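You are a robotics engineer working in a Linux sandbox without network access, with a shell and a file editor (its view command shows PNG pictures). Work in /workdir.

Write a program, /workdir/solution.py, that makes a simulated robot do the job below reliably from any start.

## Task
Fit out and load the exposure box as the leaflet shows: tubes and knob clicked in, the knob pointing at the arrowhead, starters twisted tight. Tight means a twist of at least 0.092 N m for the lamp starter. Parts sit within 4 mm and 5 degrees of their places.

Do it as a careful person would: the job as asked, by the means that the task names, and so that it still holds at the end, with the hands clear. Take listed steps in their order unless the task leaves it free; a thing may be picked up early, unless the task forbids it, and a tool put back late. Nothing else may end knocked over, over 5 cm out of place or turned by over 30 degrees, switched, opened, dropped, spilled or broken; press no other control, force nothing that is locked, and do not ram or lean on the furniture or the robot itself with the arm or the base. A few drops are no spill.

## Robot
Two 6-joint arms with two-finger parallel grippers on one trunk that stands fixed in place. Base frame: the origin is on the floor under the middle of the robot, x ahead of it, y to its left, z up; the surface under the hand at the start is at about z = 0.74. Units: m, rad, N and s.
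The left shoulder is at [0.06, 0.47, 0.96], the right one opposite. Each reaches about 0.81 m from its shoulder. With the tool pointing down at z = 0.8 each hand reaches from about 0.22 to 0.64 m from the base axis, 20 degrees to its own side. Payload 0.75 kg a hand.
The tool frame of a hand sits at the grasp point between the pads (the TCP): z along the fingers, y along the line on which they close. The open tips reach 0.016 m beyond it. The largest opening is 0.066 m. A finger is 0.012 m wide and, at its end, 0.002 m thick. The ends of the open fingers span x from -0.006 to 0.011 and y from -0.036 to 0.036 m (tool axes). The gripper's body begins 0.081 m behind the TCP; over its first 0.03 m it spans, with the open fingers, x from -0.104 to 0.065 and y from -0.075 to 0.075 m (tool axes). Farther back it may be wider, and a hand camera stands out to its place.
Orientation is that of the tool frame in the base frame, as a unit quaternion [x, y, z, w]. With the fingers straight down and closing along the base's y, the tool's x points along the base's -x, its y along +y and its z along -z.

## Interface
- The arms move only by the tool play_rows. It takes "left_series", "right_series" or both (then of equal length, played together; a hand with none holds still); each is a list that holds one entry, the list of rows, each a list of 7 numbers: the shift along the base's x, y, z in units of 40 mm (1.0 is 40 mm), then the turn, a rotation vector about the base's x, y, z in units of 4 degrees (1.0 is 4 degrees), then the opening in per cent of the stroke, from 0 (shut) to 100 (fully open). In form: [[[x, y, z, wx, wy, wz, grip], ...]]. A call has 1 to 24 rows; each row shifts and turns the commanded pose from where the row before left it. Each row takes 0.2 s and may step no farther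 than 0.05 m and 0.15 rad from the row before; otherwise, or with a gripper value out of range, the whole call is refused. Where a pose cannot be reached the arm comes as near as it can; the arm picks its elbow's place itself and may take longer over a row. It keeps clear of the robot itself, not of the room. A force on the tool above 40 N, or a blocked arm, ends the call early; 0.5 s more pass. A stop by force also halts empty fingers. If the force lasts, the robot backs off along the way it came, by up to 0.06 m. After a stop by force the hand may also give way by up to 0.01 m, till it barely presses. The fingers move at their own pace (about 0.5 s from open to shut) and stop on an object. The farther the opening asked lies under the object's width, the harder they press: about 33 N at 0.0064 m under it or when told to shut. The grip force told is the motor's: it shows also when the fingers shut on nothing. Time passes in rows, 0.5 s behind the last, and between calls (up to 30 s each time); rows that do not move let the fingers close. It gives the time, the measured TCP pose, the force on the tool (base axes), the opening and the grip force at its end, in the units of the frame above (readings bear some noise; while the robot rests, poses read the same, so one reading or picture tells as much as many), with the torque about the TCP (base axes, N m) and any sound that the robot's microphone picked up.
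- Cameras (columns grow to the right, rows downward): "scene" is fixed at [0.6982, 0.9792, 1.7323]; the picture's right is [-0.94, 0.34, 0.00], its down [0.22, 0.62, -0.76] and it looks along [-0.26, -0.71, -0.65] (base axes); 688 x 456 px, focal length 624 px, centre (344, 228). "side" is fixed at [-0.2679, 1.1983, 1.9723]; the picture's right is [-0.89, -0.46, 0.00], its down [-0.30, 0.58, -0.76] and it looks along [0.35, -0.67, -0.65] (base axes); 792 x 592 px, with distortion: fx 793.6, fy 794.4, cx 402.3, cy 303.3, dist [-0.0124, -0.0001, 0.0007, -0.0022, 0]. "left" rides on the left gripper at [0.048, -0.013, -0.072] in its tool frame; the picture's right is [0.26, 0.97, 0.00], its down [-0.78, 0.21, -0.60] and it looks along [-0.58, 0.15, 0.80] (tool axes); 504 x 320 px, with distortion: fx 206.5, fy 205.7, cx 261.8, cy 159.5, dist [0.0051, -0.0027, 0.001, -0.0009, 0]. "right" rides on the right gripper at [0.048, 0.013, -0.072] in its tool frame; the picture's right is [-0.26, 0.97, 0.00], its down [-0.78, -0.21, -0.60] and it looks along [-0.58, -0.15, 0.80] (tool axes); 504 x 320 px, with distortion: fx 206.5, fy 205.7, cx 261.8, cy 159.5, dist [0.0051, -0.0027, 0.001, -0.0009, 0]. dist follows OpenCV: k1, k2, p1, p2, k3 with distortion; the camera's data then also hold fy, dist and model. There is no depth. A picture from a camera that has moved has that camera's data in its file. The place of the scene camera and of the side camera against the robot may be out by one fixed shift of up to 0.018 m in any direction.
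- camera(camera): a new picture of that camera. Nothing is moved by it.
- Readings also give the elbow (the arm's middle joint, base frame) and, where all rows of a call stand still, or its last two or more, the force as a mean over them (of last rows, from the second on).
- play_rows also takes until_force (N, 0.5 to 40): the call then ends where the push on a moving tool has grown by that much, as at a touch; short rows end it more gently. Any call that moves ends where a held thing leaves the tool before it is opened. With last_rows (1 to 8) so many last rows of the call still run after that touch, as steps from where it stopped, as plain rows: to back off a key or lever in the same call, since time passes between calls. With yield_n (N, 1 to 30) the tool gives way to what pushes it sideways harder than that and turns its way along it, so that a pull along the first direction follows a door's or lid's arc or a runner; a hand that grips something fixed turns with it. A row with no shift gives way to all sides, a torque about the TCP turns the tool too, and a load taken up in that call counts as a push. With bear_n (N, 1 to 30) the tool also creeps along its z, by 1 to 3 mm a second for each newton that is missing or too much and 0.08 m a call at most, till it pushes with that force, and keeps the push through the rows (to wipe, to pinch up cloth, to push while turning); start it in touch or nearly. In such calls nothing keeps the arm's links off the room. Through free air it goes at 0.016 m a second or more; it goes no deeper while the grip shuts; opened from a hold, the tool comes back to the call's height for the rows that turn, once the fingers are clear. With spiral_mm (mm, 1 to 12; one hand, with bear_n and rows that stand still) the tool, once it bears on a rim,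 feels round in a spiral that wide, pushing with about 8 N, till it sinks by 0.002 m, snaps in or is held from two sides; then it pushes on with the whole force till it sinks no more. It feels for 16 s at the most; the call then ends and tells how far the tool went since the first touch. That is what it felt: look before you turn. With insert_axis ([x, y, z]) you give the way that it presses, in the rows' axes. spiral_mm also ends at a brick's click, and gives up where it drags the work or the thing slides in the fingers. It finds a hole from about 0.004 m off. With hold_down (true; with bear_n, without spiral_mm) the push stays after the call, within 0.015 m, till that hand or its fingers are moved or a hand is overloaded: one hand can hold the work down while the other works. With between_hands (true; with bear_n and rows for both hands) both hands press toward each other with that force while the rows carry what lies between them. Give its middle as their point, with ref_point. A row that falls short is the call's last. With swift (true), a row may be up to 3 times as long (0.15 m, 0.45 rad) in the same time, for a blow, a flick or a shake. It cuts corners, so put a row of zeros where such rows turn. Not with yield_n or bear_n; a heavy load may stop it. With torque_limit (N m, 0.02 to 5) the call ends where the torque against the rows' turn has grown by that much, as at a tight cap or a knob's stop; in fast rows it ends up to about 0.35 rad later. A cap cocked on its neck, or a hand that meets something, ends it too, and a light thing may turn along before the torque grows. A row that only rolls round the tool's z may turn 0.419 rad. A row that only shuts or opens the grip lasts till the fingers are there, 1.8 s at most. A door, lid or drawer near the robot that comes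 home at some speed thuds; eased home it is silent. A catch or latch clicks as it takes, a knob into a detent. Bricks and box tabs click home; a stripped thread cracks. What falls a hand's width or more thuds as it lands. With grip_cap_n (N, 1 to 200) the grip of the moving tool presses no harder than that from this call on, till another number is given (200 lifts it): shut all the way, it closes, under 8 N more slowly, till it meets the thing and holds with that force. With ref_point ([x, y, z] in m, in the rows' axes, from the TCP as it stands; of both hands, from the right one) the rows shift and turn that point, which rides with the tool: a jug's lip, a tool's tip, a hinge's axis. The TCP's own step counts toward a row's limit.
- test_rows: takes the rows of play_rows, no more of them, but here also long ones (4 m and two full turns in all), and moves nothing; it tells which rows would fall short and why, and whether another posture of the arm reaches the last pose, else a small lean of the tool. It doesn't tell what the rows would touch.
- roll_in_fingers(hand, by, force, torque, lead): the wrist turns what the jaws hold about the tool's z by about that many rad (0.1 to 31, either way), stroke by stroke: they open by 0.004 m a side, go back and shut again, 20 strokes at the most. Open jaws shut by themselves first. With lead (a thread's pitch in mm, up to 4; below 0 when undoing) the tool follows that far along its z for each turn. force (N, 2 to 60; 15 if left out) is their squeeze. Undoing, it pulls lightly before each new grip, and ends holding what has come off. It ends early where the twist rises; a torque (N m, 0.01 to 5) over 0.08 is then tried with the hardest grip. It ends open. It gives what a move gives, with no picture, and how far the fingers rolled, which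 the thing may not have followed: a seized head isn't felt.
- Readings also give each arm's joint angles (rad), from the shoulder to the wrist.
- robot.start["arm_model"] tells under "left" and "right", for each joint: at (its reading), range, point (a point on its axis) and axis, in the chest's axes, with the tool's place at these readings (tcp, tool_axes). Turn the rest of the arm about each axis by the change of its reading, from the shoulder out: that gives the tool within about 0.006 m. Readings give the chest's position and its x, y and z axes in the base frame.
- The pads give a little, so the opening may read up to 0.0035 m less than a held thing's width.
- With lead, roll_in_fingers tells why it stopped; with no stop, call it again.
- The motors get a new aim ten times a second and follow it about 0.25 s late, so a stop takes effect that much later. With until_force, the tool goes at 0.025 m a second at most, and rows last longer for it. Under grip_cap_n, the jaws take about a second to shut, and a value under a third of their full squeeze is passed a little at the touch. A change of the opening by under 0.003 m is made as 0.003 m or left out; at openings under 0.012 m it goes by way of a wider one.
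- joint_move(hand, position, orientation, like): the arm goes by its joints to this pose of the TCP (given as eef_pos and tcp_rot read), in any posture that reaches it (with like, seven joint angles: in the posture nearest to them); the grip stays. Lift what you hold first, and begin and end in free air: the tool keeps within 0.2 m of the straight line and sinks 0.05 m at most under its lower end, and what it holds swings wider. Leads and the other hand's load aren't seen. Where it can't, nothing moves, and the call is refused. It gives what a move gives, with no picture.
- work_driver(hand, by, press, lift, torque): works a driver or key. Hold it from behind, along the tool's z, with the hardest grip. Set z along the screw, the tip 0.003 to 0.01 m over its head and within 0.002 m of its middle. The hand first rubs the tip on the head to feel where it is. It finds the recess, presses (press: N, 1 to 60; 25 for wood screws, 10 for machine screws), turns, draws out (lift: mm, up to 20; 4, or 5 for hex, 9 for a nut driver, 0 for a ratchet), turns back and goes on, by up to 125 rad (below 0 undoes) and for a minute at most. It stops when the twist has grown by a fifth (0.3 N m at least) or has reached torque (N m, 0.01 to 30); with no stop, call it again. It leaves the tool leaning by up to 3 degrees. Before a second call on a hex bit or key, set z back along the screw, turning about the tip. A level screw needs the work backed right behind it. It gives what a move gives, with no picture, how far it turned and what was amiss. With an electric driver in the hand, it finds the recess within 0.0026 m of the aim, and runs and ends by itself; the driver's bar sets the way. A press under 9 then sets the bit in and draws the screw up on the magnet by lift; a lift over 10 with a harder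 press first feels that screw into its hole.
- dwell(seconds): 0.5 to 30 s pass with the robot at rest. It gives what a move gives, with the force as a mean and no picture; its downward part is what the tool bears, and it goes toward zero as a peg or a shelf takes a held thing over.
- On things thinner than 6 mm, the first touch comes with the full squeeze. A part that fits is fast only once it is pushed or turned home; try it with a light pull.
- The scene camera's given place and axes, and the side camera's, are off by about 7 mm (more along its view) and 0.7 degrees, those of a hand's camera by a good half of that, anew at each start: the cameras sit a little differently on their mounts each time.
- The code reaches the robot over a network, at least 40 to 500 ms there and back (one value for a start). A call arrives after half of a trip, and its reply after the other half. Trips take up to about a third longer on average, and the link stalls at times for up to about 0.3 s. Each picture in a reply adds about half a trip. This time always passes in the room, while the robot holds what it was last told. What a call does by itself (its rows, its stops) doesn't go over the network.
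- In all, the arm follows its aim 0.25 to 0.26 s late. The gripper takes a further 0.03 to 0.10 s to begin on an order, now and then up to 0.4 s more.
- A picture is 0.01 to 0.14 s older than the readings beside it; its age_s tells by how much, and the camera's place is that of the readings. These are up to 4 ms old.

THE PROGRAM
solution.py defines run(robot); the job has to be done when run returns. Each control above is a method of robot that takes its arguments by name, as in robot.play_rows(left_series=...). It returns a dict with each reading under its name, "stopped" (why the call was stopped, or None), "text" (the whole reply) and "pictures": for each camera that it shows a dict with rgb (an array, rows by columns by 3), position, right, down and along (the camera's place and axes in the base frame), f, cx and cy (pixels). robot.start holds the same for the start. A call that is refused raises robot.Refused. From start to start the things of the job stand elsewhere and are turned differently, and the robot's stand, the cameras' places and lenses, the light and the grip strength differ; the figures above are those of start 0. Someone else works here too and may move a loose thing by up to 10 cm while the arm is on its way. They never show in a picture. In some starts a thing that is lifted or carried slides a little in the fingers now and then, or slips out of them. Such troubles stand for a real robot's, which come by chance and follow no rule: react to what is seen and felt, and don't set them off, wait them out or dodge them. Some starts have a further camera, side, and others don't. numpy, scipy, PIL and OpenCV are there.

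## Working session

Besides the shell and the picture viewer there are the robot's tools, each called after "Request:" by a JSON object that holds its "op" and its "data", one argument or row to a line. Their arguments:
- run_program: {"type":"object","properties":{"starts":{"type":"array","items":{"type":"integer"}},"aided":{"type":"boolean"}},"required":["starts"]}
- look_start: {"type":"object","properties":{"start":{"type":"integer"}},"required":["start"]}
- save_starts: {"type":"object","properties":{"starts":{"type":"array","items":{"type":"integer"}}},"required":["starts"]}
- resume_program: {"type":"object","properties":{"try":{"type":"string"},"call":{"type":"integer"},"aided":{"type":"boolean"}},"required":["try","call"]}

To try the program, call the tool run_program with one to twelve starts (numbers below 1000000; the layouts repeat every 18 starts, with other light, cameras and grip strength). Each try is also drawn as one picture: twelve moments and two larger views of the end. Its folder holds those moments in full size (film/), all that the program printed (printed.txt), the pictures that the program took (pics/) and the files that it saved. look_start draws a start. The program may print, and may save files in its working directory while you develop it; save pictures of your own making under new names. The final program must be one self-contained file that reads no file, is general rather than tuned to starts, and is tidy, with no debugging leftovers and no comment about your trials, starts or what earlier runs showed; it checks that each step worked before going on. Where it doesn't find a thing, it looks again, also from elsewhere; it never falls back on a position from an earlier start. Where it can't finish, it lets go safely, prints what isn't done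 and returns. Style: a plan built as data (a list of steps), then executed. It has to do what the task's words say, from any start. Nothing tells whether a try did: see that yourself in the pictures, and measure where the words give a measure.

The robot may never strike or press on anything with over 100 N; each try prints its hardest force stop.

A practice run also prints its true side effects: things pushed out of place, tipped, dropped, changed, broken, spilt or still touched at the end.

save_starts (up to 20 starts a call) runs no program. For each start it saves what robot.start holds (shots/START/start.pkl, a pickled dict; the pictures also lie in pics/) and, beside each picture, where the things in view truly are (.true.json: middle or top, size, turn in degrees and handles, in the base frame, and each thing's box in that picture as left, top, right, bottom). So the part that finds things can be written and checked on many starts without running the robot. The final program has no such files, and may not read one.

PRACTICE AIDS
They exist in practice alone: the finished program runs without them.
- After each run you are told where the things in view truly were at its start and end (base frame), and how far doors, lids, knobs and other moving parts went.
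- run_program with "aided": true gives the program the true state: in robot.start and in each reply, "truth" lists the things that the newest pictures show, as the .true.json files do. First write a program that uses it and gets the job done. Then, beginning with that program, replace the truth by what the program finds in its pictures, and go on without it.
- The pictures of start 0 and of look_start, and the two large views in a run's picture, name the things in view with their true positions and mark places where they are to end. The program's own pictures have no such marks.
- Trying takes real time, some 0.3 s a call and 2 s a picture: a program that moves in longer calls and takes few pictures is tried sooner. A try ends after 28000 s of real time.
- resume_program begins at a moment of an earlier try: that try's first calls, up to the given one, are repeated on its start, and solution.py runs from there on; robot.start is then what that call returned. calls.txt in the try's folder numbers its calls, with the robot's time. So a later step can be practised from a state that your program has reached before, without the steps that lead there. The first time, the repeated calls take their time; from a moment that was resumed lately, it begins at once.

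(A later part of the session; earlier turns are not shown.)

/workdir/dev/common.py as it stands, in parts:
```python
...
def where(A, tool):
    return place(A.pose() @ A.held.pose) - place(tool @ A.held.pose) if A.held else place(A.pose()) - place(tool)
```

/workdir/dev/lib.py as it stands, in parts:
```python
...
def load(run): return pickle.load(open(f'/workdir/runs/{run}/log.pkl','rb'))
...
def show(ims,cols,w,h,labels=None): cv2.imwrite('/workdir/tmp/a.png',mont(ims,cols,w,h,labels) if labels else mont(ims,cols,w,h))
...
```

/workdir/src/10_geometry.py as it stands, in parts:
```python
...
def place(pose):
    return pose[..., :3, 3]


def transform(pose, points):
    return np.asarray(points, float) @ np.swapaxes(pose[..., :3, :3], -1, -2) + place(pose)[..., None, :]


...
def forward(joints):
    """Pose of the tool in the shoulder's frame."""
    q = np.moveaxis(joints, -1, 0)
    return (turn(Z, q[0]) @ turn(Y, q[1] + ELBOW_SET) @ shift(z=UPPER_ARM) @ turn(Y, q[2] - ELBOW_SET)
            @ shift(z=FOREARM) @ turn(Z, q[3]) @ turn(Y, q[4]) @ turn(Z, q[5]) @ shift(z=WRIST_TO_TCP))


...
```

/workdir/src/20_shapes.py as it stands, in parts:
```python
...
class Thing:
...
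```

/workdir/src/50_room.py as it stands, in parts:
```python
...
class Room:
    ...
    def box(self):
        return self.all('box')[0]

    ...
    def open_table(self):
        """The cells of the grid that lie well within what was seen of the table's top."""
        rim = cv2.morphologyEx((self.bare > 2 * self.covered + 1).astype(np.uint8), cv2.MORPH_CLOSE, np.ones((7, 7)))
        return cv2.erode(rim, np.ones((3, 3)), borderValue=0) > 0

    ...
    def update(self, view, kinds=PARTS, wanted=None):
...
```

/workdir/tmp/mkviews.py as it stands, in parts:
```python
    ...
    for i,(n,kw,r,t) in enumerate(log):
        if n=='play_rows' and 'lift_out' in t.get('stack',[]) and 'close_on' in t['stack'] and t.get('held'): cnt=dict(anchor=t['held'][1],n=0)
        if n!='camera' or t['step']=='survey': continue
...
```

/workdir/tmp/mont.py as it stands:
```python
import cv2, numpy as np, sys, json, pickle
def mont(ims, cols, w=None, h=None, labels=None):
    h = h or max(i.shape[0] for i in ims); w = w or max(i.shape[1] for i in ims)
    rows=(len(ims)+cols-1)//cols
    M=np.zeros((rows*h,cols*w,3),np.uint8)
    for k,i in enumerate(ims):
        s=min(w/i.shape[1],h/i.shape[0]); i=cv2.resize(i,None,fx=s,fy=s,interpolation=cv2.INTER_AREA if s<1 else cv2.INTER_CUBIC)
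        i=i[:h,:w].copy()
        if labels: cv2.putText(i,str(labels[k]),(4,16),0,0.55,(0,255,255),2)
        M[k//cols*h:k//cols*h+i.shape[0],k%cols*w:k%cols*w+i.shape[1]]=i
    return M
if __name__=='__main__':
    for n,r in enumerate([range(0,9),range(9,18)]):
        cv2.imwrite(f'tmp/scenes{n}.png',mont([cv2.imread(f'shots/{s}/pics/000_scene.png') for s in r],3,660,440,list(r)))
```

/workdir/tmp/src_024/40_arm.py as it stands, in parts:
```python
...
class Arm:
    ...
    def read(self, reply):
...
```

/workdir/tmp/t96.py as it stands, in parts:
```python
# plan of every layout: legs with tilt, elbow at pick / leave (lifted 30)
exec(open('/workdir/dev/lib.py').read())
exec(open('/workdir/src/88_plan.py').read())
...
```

```bash
cd /workdir && python dev/tr.py mock 160 240 | cut -c1-190 | grep -v "travel\|nudge" | head -70
```

```text
161 l lower_into>glide (394.8,97.2,55.5) err(-0.2,0.3,-0.4) F(0,0,0) g14.8 held(392.9,100.5,44.6)
162 l lower_into>look_in_hand seen(0.6,-0.1,0.1) inhand(0.2,-0.1,0.3)(0.0,-0.2,0.0) est-true(-101.1,367.7,31.4) tilt8.0
164 l sinks_in>glide (395.8,96.4,45.4) err(0.1,-0.0,0.2) F(0,0,0) g14.8 held(393.7,99.9,34.3)
165 l sinks_in>glide (395.6,96.8,38.2) err(-0.1,0.4,-0.1) F(0,0,0) g14.8 held(393.5,100.4,27.1)
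166 l sinks_in>glide (395.5,96.6,33.4) err(-0.2,0.1,0.1) F(0,0,0) g14.8 held(393.5,100.1,22.2)
167 l push_till_click>glide (395.5,96.6,33.4) err(-0.1,0.1,0.1) push14 F(0,0,0) g14.8 held(393.5,100.1,22.2) heard: snap
168 l relax>glide (395.5,96.6,33.4) err(0.0,-0.0,0.0) F(0,0,0) g14.8 held(393.5,100.1,22.2) heard: snap
169 l click_in>let_go>grip (395.5,96.6,33.4) F(0,0,0) g23.0 held(393.5,100.1,22.2)
170 l let_go>glide (395.9,96.3,84.3) err(0.3,-0.3,1.0) F(0,0,0) g23.0
171 l misfit seen(0.6,-0.3,-0.1) misfit 0.1 -0.4 0.3 | -0.0 0.1 -0.0 leg ('right', 13, 21, 0, ([ 420., -144.,   10.]), ([ 420., -160.,   10.]), False)
174 r fetch
175 r close_on>glide (418.2,-144.6,43.2) err(-0.5,0.2,-0.4) F(0,0,0) g32.0
176 r close_on>glide (418.3,-144.7,19.5) err(-0.3,0.0,-0.1) F(0,0,0) g32.0
177 r fetch>close_on>grip (418.3,-144.7,19.5) F(0,0,0) g20.4
178 r lift_out>glide (418.7,-144.4,45.8) err(0.3,0.3,1.4) F(0,0,0) g20.4 held(420.4,-143.0,36.0)
180 r fetch>set_down>look_in_hand inhand(0.5,0.1,-0.2)(-0.0,-0.1,-0.0) est-true(0.2,-15.9,30.9) tilt90.0
181 r set_down>glide (418.8,-158.7,27.6) err(0.1,0.2,-0.5) F(0,0,0) g20.4 held(420.1,-159.8,18.0)
182 r set_down>glide (418.7,-158.8,17.8) err(-0.1,0.1,-0.3) F(0,0,0) g20.4 held(419.9,-159.9,8.2)
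183 r relax>glide (418.7,-158.8,17.8) err(0.0,-0.0,-0.0) F(0,0,0) g20.4 held(419.9,-159.9,8.2)
184 r set_down>let_go>grip (418.7,-158.8,17.8) F(0,0,0) g32.0 held(419.9,-159.9,8.2)
185 r let_go>glide (418.9,-158.6,68.5) err(0.3,0.2,0.7) F(0,0,0) g32.0 leg ('right', 8, 21, 45, ([ 420., -160.,   10.]), ([ 450., -295.,   18.]), False)
188 r fetch
189 r close_on>glide (430.6,-171.0,41.5) err(-1.0,0.4,-0.7) F(0,0,0) g34.0
190 r close_on>glide (431.7,-171.3,18.3) err(0.1,0.2,0.2) F(0,0,0) g34.0
191 r fetch>close_on>grip (431.7,-171.3,18.3) F(0,0,0) g20.1
192 r lift_out>glide (431.7,-171.5,44.3) err(0.1,-0.2,0.9) F(0,0,0) g20.1 held(420.8,-160.4,34.2)
195 r fetch>set_down>look_in_hand inhand(0.1,0.2,0.1)(-0.0,-0.1,-0.0) est-true(25.0,-23.9,36.8) tilt90.0
196 r set_down>glide (452.6,-305.1,41.7) err(0.1,-0.1,0.1) F(0,0,0) g20.1 held(450.1,-295.1,26.1)
197 r set_down>glide (453.1,-305.1,31.5) err(0.6,-0.2,-0.1) F(0,0,0) g20.1 held(450.6,-295.2,15.9)
198 r relax>glide (453.1,-305.1,31.5) err(0.0,-0.0,0.0) F(0,0,0) g20.1 held(450.6,-295.2,15.9)
199 r set_down>let_go>grip (453.1,-305.1,31.5) F(0,0,0) g34.0 held(450.6,-295.2,15.9)
200 r let_go>glide (453.1,-305.1,82.0) err(-0.1,-0.0,0.5) F(0,0,0) g34.0 leg ('right', 1, 21, 12, ([ 451., -295.,   18.]), ([490., -42.,  40.]), True)
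202 r fetch
203 r close_on>glide (449.8,-294.5,62.0) err(-0.1,0.3,-0.2) F(0,0,0) g34.0
204 r close_on>glide (450.1,-294.3,38.1) err(0.1,0.5,-0.0) F(0,0,0) g34.0
205 r fetch>close_on>grip (450.1,-294.3,38.1) F(0,0,0) g20.6
206 r lift_out>glide (450.7,-294.0,64.0) err(0.7,0.3,0.8) F(0,0,0) g20.6 held(450.3,-293.8,42.6)
208 r lower_into>glide (490.0,-41.4,79.6) err(-0.3,0.1,-0.2) F(0,0,0) g20.6 held(489.7,-41.8,58.3)
209 r lower_into>look_in_hand seen(-0.1,0.3,0.1) inhand(-0.0,0.1,0.9)(-0.1,-0.1,0.0) est-true(69.9,102.3,47.4) tilt90.0
210 r sinks_in>glide (490.3,-41.5,69.6) err(0.1,-0.1,-0.2) F(0,0,0) g20.6 held(490.0,-41.7,47.4)
211 r sinks_in>glide (490.3,-41.5,63.1) err(0.1,-0.1,0.3) F(0,0,0) g20.6 held(490.0,-41.7,40.9)
212 r sinks_in>glide (490.5,-41.3,62.3) err(0.4,0.2,0.5) F(0,0,0) g20.6 held(490.3,-41.5,40.1)
213 r relax>glide (490.5,-41.3,62.3) err(0.0,-0.0,-0.0) F(0,0,0) g20.6 held(490.3,-41.5,40.1)
214 r twist_tight>let_go>grip (490.5,-41.3,62.3) F(0,0,0) g33.0 Tz0.25 j6 -0 held(490.3,-41.5,40.1)
215 r let_go>glide (490.6,-41.3,113.6) err(0.1,0.0,1.3) F(0,0,0) g33.0
217 r twist_tight seen(0.6,-0.4,0.4)
218 r settle>glide (489.8,-41.0,83.9) err(-0.5,0.4,-0.5) F(0,0,0) g33.0
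219 r twist_tight>glide (490.6,-41.4,62.6) err(0.2,0.0,0.2) F(0,0,0) g33.0 Tz0.25 j6 -70
220 r twist_tight>grip (490.6,-41.4,62.6) F(0,0,0) g20.5 Tz0.25 j6 -70
222 r twist_tight (485.8,-45.5,52.3) err(-5.4,-3.3,-10.1) push5 F(0,0,0) g20.5 Tz0.25 j6 66
223 r twist_tight (486.2,-45.7,52.0) err(-5.0,-3.4,-10.4) push5 F(0,0,0) g20.5 Tz0.25 j6 78
224 r twist_tight>grip (486.2,-45.7,52.0) F(0,0,0) g33.0 Tz0.25 j6 78
225 r twist_tight>glide (486.6,-45.3,84.0) err(0.4,0.4,1.9) F(0,0,0) g33.0 Tz0.25 j6 77
226 r twist_tight>glide (486.8,-45.4,104.6) err(0.2,-0.1,0.6) F(0,0,0) g33.0 Tz0.25 j6 76
227 r misfit seen(0.5,0.5,0.8) SETBACK the starter does not show in its place
228 r clear_hands>grip (486.8,-45.4,104.6) F(0,0,0) g43.0
229 r clear_hands>glide (486.4,-45.7,142.9) err(-0.4,-0.3,-1.8) F(0,0,0) g43.0
231 r take_stock>look box 435.0 51.1
233 r take_stock>look leg ('right', 1, 21, 12, ([486., -46.,  40.]), ([490., -42.,  40.]), True)
236 r fetch
237 r close_on>glide (482.3,-47.7,86.7) err(-0.0,0.4,0.9) F(0,0,0) g34.0
238 r close_on>glide (482.2,-47.6,61.5) err(-0.1,0.5,-0.3) F(0,0,0) g34.0
239 r fetch>close_on>grip (482.2,-47.6,61.5) F(0,0,0) g0.0 SETBACK the fingers did not shut on the starter
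240 r clear_hands>grip (482.2,-47.6,61.5) F(0,0,0) g30.0
```

```bash
cd /workdir && cat > tmp/t97.py <<'P'
# carry paths over the table map
exec(open('/workdir/dev/lib.py').read())
import glob
ims=[]
for run in sys.argv[1:]:
    log=load(run); ck=sorted(glob.glob(f'/workdir/runs/{run}/**/ck_*.pkl',recursive=True),key=lambda f:int(os.path.basename(f).split('_')[1]))
    n,As,R=pickle.load(open(ck[-1],'rb')); room=Room(); room.__dict__.update(R); room.things=[Thing(**t) for t in R['things']]
    im=np.where(room.open_table()[...,None],(190,210,230),(90,90,90)).astype(np.uint8); im=cv2.resize(im,None,fx=3,fy=3,interpolation=cv2.INTER_NEAREST)
    px=lambda P:np.c_[(P[:,1]+700)*.6+1,(P[:,0]-150)*.6+1].astype(np.int32)
    cv2.polylines(im,[px(transform(room.box.pose,[(-84,-159,0),(84,-159,0),(84,159,0),(-84,159,0)]))],True,(120,80,0),2)
    A={a['side']:a for a in As}; col=dict(tube=(200,0,150),starter=(0,150,0),knob=(0,0,0),glass=(200,200,0),screen=(200,100,255),pad=(0,90,150),weight=(0,0,255))
    for n,kw,r,t in log:
        if n=='play_rows' and t.get('held') and 'travel' in t['stack'] and 'path' in t:
            a=A[t['side']]; P=place(a['base']@forward(t['path']+a['zero'])@t['held'][1]); cv2.polylines(im,[px(P)],False,col[t['held'][0]],1,cv2.LINE_AA)
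            k=P[:,2].argmax(); cv2.putText(im,'%d'%P[k,2],tuple(map(int,px(P)[k])),0,.3,col[t['held'][0]])
    ims.append(im[:360,60:-60].copy())
show(ims,2,720,360,sys.argv[1:])
P
python tmp/t97.py 024_start{55,58,59,63,64,68}
```

```text
(no output)
```

View /workdir/tmp/a.png

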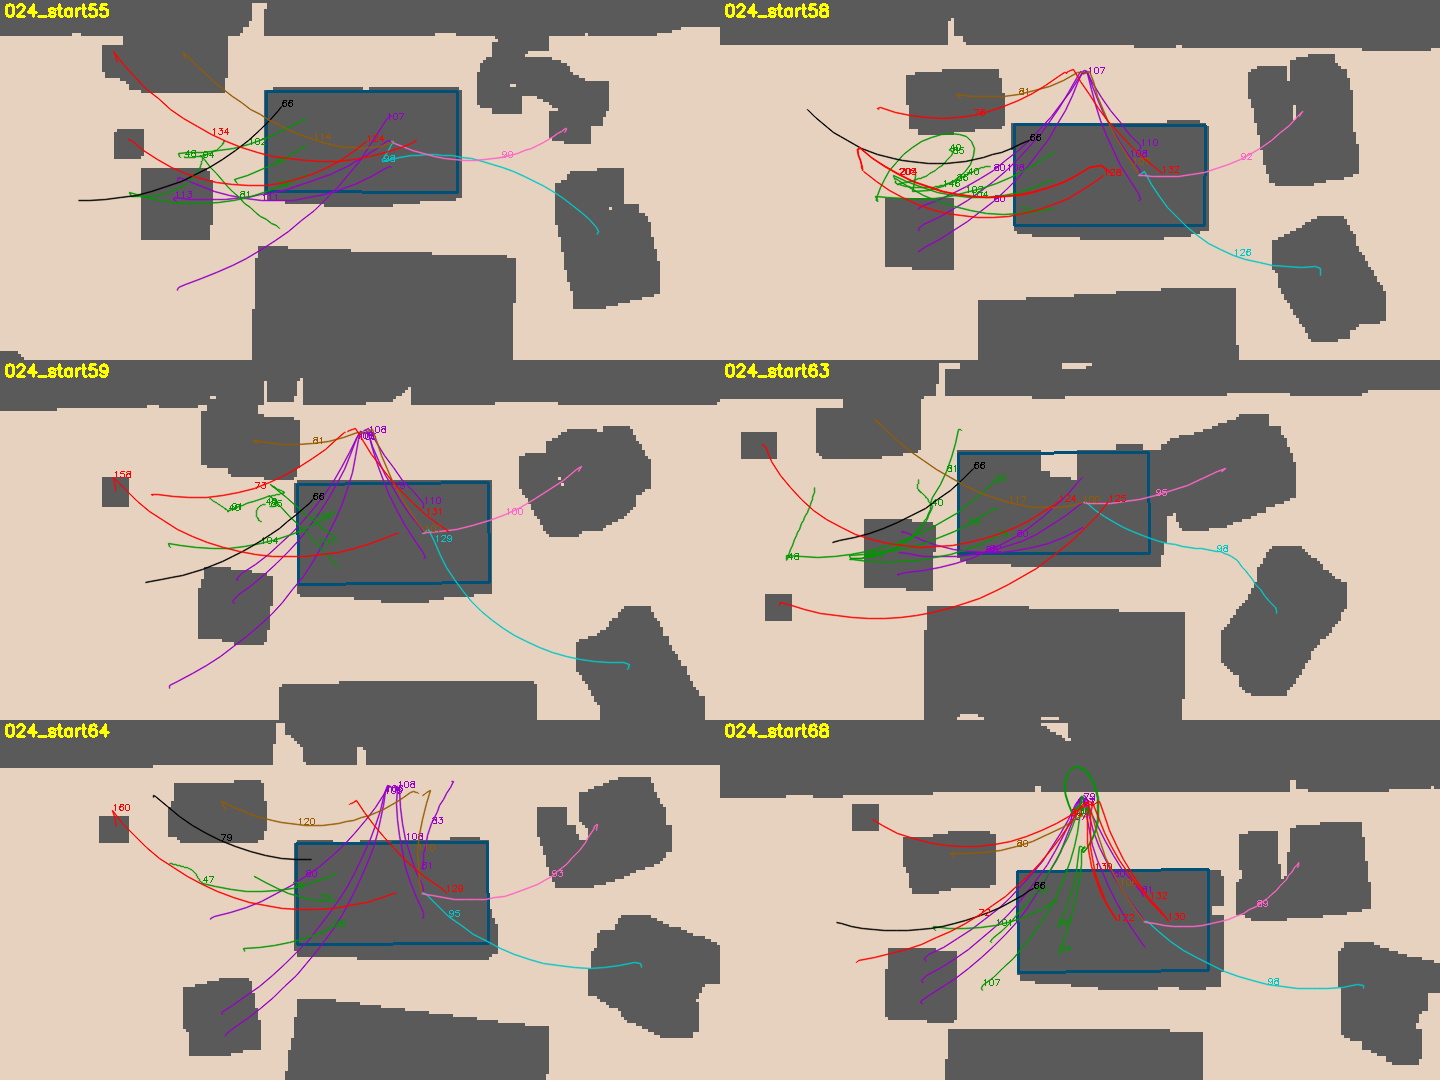

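```bash
cd /workdir && wc -l src/*
```

```text
  137 src/10_geometry.py
  194 src/20_shapes.py
  281 src/30_vision.py
  165 src/40_arm.py
  297 src/50_room.py
  107 src/60_motion.py
  171 src/65_survey.py
  135 src/70_planning.py
  140 src/80_handling.py
  218 src/85_fitting.py
   17 src/88_plan.py
   27 src/90_main.py
 1889 total
```

```bash
cd /workdir && cat src/10_geometry* src/20_shapes*
```

```text
"""Fits out and loads the exposure box.

Lengths are in mm and angles in rad. Poses are 4x4 matrices in the room frame, which has the axes of the
robot's base and its origin at the height of the table top.
"""
import re
from dataclasses import dataclass
from functools import lru_cache
from itertools import product

import cv2
import numpy as np
from scipy.optimize import least_squares, linprog
from scipy.spatial.transform import Rotation

# ---------------------------------------------------------------------------------------------------------------
# Geometry and kinematics
# ---------------------------------------------------------------------------------------------------------------

DEG = np.pi / 180
X, Y, Z = range(3)
UP = np.array([0.0, 0.0, 1.0])
TABLE_HEIGHT = 740.0

UPPER_ARM, FOREARM, WRIST_TO_TCP, ELBOW_SET = 305.94, 300.0, 199.7, np.arctan2(60, 300)
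JOINT_LOW = np.array([-2.9, -1.7, 0.40, -2.9, 0.2, -2.95])
JOINT_HIGH = np.array([2.9, 1.2, 2.95, 2.9, 2.1, 2.95])


def shift(x=0.0, y=0.0, z=0.0):
    """Translation; like turn, it gives a stack of poses for array arguments."""
    offset = np.stack(np.broadcast_arrays(x, y, z), -1)
    pose = np.tile(np.eye(4), offset.shape[:-1] + (1, 1))
    pose[..., :3, 3] = offset
    return pose


def turn(axis, angle):
    angle = np.asarray(angle, float)
    i, j = (axis + 1) % 3, (axis + 2) % 3
    pose = np.tile(np.eye(4), angle.shape + (1, 1))
    pose[..., i, i] = pose[..., j, j] = np.cos(angle)
    pose[..., j, i], pose[..., i, j] = np.sin(angle), -np.sin(angle)
    return pose


def lifted(pose, height):
    return shift(z=height) @ pose


def inverse(pose):
    return np.linalg.inv(pose)


def place(pose):
    return pose[..., :3, 3]


def transform(pose, points):
    return np.asarray(points, float) @ np.swapaxes(pose[..., :3, :3], -1, -2) + place(pose)[..., None, :]


def from_vector(vector):
    """Pose from a shift and a rotation vector."""
    pose = shift(*vector[:3])
    pose[:3, :3] = Rotation.from_rotvec(vector[3:]).as_matrix()
    return pose


def to_vector(pose):
    return np.concatenate([place(pose), Rotation.from_matrix(pose[..., :3, :3]).as_rotvec()], -1)


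def difference(goal, pose):
    """Shift and rotation vector, in the room's axes, that take pose to goal."""
    vector = to_vector(goal @ inverse(pose))
    vector[..., :3] = place(goal) - place(pose)
    return vector


def displaced(pose, vector):
    """The reverse of difference."""
    return shift(*place(pose)) @ from_vector(vector) @ shift(*-place(pose)) @ pose


def norm(vector):
    return np.linalg.norm(vector, axis=-1)


def unit(vector):
    return vector / np.maximum(norm(vector), 1e-9)[..., None]


def angle_between(a, b):
    return np.arccos(np.clip((unit(a) * unit(b)).sum(-1), -1, 1))


def circle(count):
    return np.arange(count) * 2 * np.pi / count


def combine(first, second):
    """Every product of a pose of the first stack with one of the second."""
    return (first.reshape(-1, 1, 4, 4) @ second.reshape(1, -1, 4, 4)).reshape(-1, 4, 4)


def forward(joints):
    """Pose of the tool in the shoulder's frame."""
    q = np.moveaxis(joints, -1, 0)
    return (turn(Z, q[0]) @ turn(Y, q[1] + ELBOW_SET) @ shift(z=UPPER_ARM) @ turn(Y, q[2] - ELBOW_SET)
            @ shift(z=FOREARM) @ turn(Z, q[3]) @ turn(Y, q[4]) @ turn(Z, q[5]) @ shift(z=WRIST_TO_TCP))


def backward(pose):
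    """Joints for a tool pose in the shoulder's frame; beyond reach they come out with the elbow straight."""
    wrist = place(pose) - WRIST_TO_TCP * pose[..., :3, Z]
    span = np.minimum(norm(wrist), UPPER_ARM + FOREARM)
    yaw = np.arctan2(wrist[..., Y], wrist[..., X])
    pitch = np.arctan2(norm(wrist[..., :2]), wrist[..., Z])
    skew = UPPER_ARM ** 2 - FOREARM ** 2
    upper = pitch - np.arccos(np.clip((span ** 2 + skew) / (2 * UPPER_ARM * span), -1, 1)) - ELBOW_SET
    fore = pitch + np.arccos(np.clip((span ** 2 - skew) / (2 * FOREARM * span), -1, 1))
    rest = turn(Y, -fore) @ turn(Z, -yaw) @ pose
    return np.stack([yaw, upper, fore - upper, np.arctan2(rest[..., Y, Z], rest[..., X, Z]),
                     np.arccos(np.clip(rest[..., Z, Z], -1, 1)), np.arctan2(rest[..., Z, Y], -rest[..., Z, X])], -1)


def joint_margin(joints):
    return np.minimum(joints - JOINT_LOW, JOINT_HIGH - joints).min(-1)


def jacobian(joints):
    return difference(forward(joints + 1e-6 * np.eye(6)), forward(joints)).T / 1e-6


DOWN, LYING = turn(Y, np.pi), turn(Y, np.pi / 2)
NO_TURN, HALF_TURNS = turn(Z, circle(1)), turn(Z, circle(2))
# ---------------------------------------------------------------------------------------------------------------
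# Models of the things
# ---------------------------------------------------------------------------------------------------------------


class Shape:
    """Coloured blocks (xs, ys, zs, colour) and rods along z (x, y, radius, zs, colour)."""

    def __init__(self, blocks=(), rods=(), step=3.0):
        spans = np.sort(np.array([block[:3] for block in blocks], float).reshape(-1, 3, 2))
        self.low, self.high = spans[..., 0], spans[..., 1]
        self.rods = np.array([(x, y, r, *zs) for x, y, r, zs, _ in rods], float).reshape(-1, 5)
        self.colours = np.array([solid[-1] for solid in (*blocks, *rods)] + ['none'])
        self.step = step
        points, tangents = [], []
        for span, axis, i, j in product(spans, range(3), (0, 1), (0, 1)):
            run = self.spread(*span[axis])
            edge = np.tile(np.roll([0, span[(axis + 1) % 3, i], span[(axis + 2) % 3, j]], axis), (len(run), 1))
            edge[:, axis] = run
            points.append(edge)
            tangents.append(np.tile(np.eye(3)[axis], (len(run), 1)))
        for x, y, radius, bottom, top in self.rods:
            angles = circle(int(9 * radius / step) + 4)
            for z in (bottom, top) if top - bottom > 1 else (top,):
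                points.append(np.c_[x + radius * np.cos(angles), y + radius * np.sin(angles), z + 0 * angles])
                tangents.append(np.c_[-np.sin(angles), np.cos(angles), 0 * angles])
        self.points, self.tangents = np.vstack(points), np.vstack(tangents)
        self.corners = np.array(list(product(*zip(self.points.min(0), self.points.max(0)))))
        self.middle = self.corners.mean(0)
        self.radius = norm(self.points - self.middle).max()

    def spread(self, low, high):
        count = int((high - low) / self.step + 0.5)
        return low + (np.arange(count) + 0.5) * (high - low) / max(count, 1)

    def edges(self, eye):
        """Points and tangents along all edges, with the rods' outlines as seen from the eye."""
        points, tangents = [self.points], [self.tangents]
        for (x, y, radius, bottom, top), side in product(self.rods, (-1, 1)):
            away = eye[:2] - (x, y)
            angle = np.arctan2(away[Y], away[X]) + side * np.arccos(radius / max(radius, norm(away)))
            run = np.outer(self.spread(bottom, top), UP)
            points.append(run + (x + radius * np.cos(angle), y + radius * np.sin(angle), 0))
            tangents.append(0 * run + UP)
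        return np.vstack(points), np.vstack(tangents)

    def cast(self, eye, rays):
        """Depth, colour and face of the first surface on each ray."""
        rays = np.where(np.abs(rays) < 1e-9, 1e-9, rays)
        a, b = (self.low - eye) / rays[:, None], (self.high - eye) / rays[:, None]
        entries = np.minimum(a, b)
        enter, leave, faces = [entries.max(2)], [np.maximum(a, b).min(2)], [entries.argmax(2)]
        away, square = eye[:2] - self.rods[:, :2], (rays[:, :2] ** 2).sum(1)[:, None]
        closest = -(rays[:, :2] @ away.T) / square
        chord = np.sqrt(np.maximum(closest ** 2 - ((away ** 2).sum(1) - self.rods[:, 2] ** 2) / square, 0))
        a, b = (self.rods[:, 3] - eye[Z]) / rays[:, 2:], (self.rods[:, 4] - eye[Z]) / rays[:, 2:]
        enter = np.hstack(enter + [np.maximum(closest - chord, np.minimum(a, b))])
        leave = np.hstack(leave + [np.minimum(closest + chord, np.maximum(a, b))])
        faces = np.hstack(faces + [np.where(np.minimum(a, b) > closest - chord, Z, 3)])
        depths = np.where((enter < leave) & (enter > 0), enter, 1e6)
        rows, first = np.arange(len(rays)), depths.argmin(1)
        missed = depths[rows, first] == 1e6
        return depths[rows, first], self.colours[np.where(missed, -1, first)], np.where(missed, -1, faces[rows, first])

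    def distance(self, points):
        """Signed distance of the points from the surface."""
        points = points[:, None]
        blocks = np.maximum(self.low - points, points - self.high)
        rods = np.stack([norm(points[..., :2] - self.rods[:, :2]) - self.rods[:, 2],
                         np.maximum(self.rods[:, 3] - points[..., Z], points[..., Z] - self.rods[:, 4])], -1)
        return np.hstack([norm(np.maximum(out, 0)) + np.minimum(out.max(2), 0) for out in (blocks, rods)]).min(1)


def mirrored(xs, ys, zs, colour, axis, about=0.0):
    spans = [xs, ys, zs]
    spans[axis] = [2 * about - value for value in spans[axis]]
    return [(xs, ys, zs, colour), (*spans, colour)]


def frame_bars(half_x, half_y, bar, zs, colour):
    return (mirrored((half_x - bar, half_x), (-half_y, half_y), zs, colour, X)
            + mirrored((bar - half_x, half_x - bar), (half_y - bar, half_y), zs, colour, Y))


WELL_Y, FLOOR_Z, PANEL_Z, LEDGE_Z, RIM_Z = 49.0, 8.8, 34.5, 46.0, 51.4
CLIP_XS, SOCKET_XS, SOCKET_Y, SHAFT = (-42.0, 0.0, 42.0), (-35.0, 10.0, 55.0), -93.0, (-58.0, -134.0)
PANE_Z, PIN_Y = 5.0, 42.0
SUN, SUN_RADIUS = (12.0, 0.0, PANE_Z), 11.0
PAD_HANDLE = ((-24.5, 24.5), (-7, 7), (21, 50), 'brown')
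PAD_PINS = [(0, y, 3.5, (21, 50), 'steel') for y in (-PIN_Y, PIN_Y)]


def box_shape():
    """The origin is under the middle of the box; the panel is at its -y end and the arrowhead points along x."""
    half = [((-68, 68), (143, 159), (0, LEDGE_Z), 'teal'), ((-84, 84), (154, 159), (LEDGE_Z, RIM_Z), 'teal')]
    half += mirrored((79, 84), (89, 154), (LEDGE_Z, RIM_Z), 'teal', X)
    for x in CLIP_XS:
        half += [((x - 11.3, x + 11.3), (117.8, 126.4), (FLOOR_Z, 30.7), 'white'),
                 ((x - 9, x + 9), (107, 117), (FLOOR_Z, 13), 'white')]
        half += mirrored((x + 8.5, x + 10.3), (107, 117), (FLOOR_Z, 22.4), 'white', X, x)
    blocks = [((-84, 84), (-159, -61), (0, PANEL_Z), 'teal'), ((-68, 68), (-45, 143), (0, FLOOR_Z), 'steel')]
    blocks += mirrored((68, 84), (-61, 159), (0, LEDGE_Z), 'teal', X)
    blocks += [block for solid in half for block in mirrored(*solid, Y, WELL_Y)]
    rods = [(*SHAFT, 3, (PANEL_Z, PANEL_Z + 10), 'steel')]
    for x in SOCKET_XS:
        rods += [(x, SOCKET_Y, 14.5, (PANEL_Z, PANEL_Z + 0.5), 'white'),
                 (x, SOCKET_Y, 10.8, (PANEL_Z, PANEL_Z + 0.51), 'teal')]
    return Shape(blocks, rods, step=4.0)


SHAPES = {
    'box': box_shape(),
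    'leaflet': Shape([((-1, 0), (-210, 210), (0, 328), 'paper')], step=12.0),
    'stand': Shape([((-300, 170), (-750, 750), (0, 78), 'dark')],
                   [(60, y, 75, (80, 260), 'dark') for y in (-470, 470)], step=50.0),
    'tube': Shape(rods=[(0, 0, 7.9, (-68, -58), 'steel'), (0, 0, 7.9, (-58, 58), 'lilac'),
                        (0, 0, 7.9, (58, 68), 'steel')], step=2.0),
    'starter': Shape(rods=[(0, 0, 10.5, (-17.5, 6), 'plastic'), (0, 0, 10.5, (6, 12), 'green'),
                           (0, 0, 10.5, (12, 17.5), 'plastic')], step=1.5),
    'knob': Shape([((0.5, 14), (-1.6, 1.6), (16, 16.8), 'plastic')],
                  [(0, 0, 15, (0, 15), 'black'), (0, 0, 14, (15, 16), 'black')], step=1.5),
    'glass': Shape(frame_bars(78, 104, 10, (0, 17.9), 'mirror') + frame_bars(78, 104, 10, (17.9, 18), 'metal')
                   + [((-68, 68), (-94, 94), (0, PANE_Z), 'pane')],
                   [(*SUN[:2], SUN_RADIUS, (PANE_Z, PANE_Z + 0.1), 'dark')]),
    'screen': Shape(frame_bars(63.5, 89.5, 18, (0, 28), 'wood') + [((-45.5, 45.5), (-71.5, 71.5), (0, 3), 'pink')]),
    'pad': Shape([((-43, 43), (-69, 69), (0, 11), 'dark'), ((-43, 43), (-69, 69), (11, 21), 'ply'), PAD_HANDLE],
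                 PAD_PINS),
    'weight': Shape(rods=[(0, 0, 22, (0, 20), 'red'), (0, 0, 4.5, (19.6, 20.01), 'hole')], step=2.0),
}
# What is fitted of a held thing whose other edges are easily mistaken for mirror images or for what lies behind it.
LANDMARKS = {
    'glass': Shape(mirrored((68, 78), (-104, 104), (17.9, 18), 'metal', X),
                   [(*SUN[:2], SUN_RADIUS, (PANE_Z, PANE_Z + 0.1), 'black')], step=1.5),
    'pad': Shape([((-43, 43), (-69, 69), (20.9, 21), 'ply'), PAD_HANDLE], PAD_PINS, step=1.5),
}


def glass_print():
    """Points on the pane, and how dark its print is around each: a sun with rays, two waves and a word."""
    x, y = np.meshgrid(np.arange(-40, 40, 0.4), np.arange(-36, 36, 0.4))
    radius, angle = np.hypot(x - SUN[X], y), np.arctan2(y, x - SUN[X]) / DEG
    rays = (np.abs(radius - 19.2) < 3.8) & (np.abs(angle) < 110) & (np.abs(angle % 25 - 12.5) > 8.9)
    waves = (np.abs(np.abs(x + 7.7 - 1.6 * np.cos((y - 6) / 3.07)) - 3.4) < 1.1) & (np.abs(y) < 30.5)
    word = (np.abs(x + 25) < 8) & (np.abs(y) < 23.5)
    ink = cv2.GaussianBlur((rays | waves | (radius < SUN_RADIUS)) + 0.6 * word, (0, 0), 3)
    return place(shift(x, y, PANE_Z))[::5, ::5].reshape(-1, 3), ink[::5, ::5].ravel()


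PRINT_POINTS, PRINT_INK = glass_print()


@dataclass(eq=False)
class Thing:
    kind: str
    pose: np.ndarray
    fitted: bool = False
    doubt: float = np.inf

    @property
    def shape(self):
        return SHAPES[self.kind]

    @property
    def middle(self):
        return transform(self.pose, [self.shape.middle])[0]

    def heights(self, spots, side=1, far=5e4):
        """The height of its top (side 1) or underside (side -1) at these spots; beside it, far the other way."""
        eye = np.r_[spots[:, :2].mean(0), side * far]
        rays = (spots * (1, 1, 0) - eye) / far @ self.pose[:3, :3]
        return side * (far - self.shape.cast(transform(inverse(self.pose), [eye])[0], rays)[0])


# Outline of the +y finger in the tool frame, with y counted from its pad.
FINGER_TIP = np.array([[8.3, 0.4, 17.2], [-1.5, 0.0, 15.4]])
FINGER_WAIST = np.array([[15.6, 17.6, -20.0], [-14.3, 3.5, -20.0]])
FINGER_ROOT = np.array([[20.0, 27.0, -45.0], [20.0, 6.0, -50.0], [-26.0, 6.5, -55.0], [-26.0, 27.0, -55.0]])
KNUCKLE = np.array([[26 + 7.5 * np.cos(a), y, -55 + 7.5 * np.sin(a)] for a in circle(12) for y in (6, 24)]
                   + [[x, y, -64] for x in (-30, 28) for y in (6, 24)])


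def on_finger(points, gap, side):
    return (points + (0, gap / 2, 0)) * (1, side, 1)


def hand_spheres(gap):
    """Centres and radii of spheres that stand for the hand, in the tool frame."""
    finger = np.array([(x, y, z) for z in (16, 10, 3, -5, -14, -24, -36, -50)
                       for x in np.linspace(0.36 * z - 7.5, 11.7 - 0.2 * z, 3) for y in (0, 9.2 - 0.43 * z)])
    fingers = [(*point, 0) for side in (-1, 1) for point in on_finger(finger, gap, side)]
    body = [(x, y, -96, 20) for x in np.linspace(-89, 50, 7) for y in np.linspace(-60, 60, 6)]
    camera_and_rails = [(x, side * y, z, r) for x, y, z, r in ((55, 13, -78, 27), (0, 62, -72, 15)) for side in (-1, 1)]
    spheres = np.array(fingers + body + camera_and_rails + [(0, 0, -145, 50), (0, 0, -200, 50)], float)
    return spheres[:, :3], spheres[:, 3]
```

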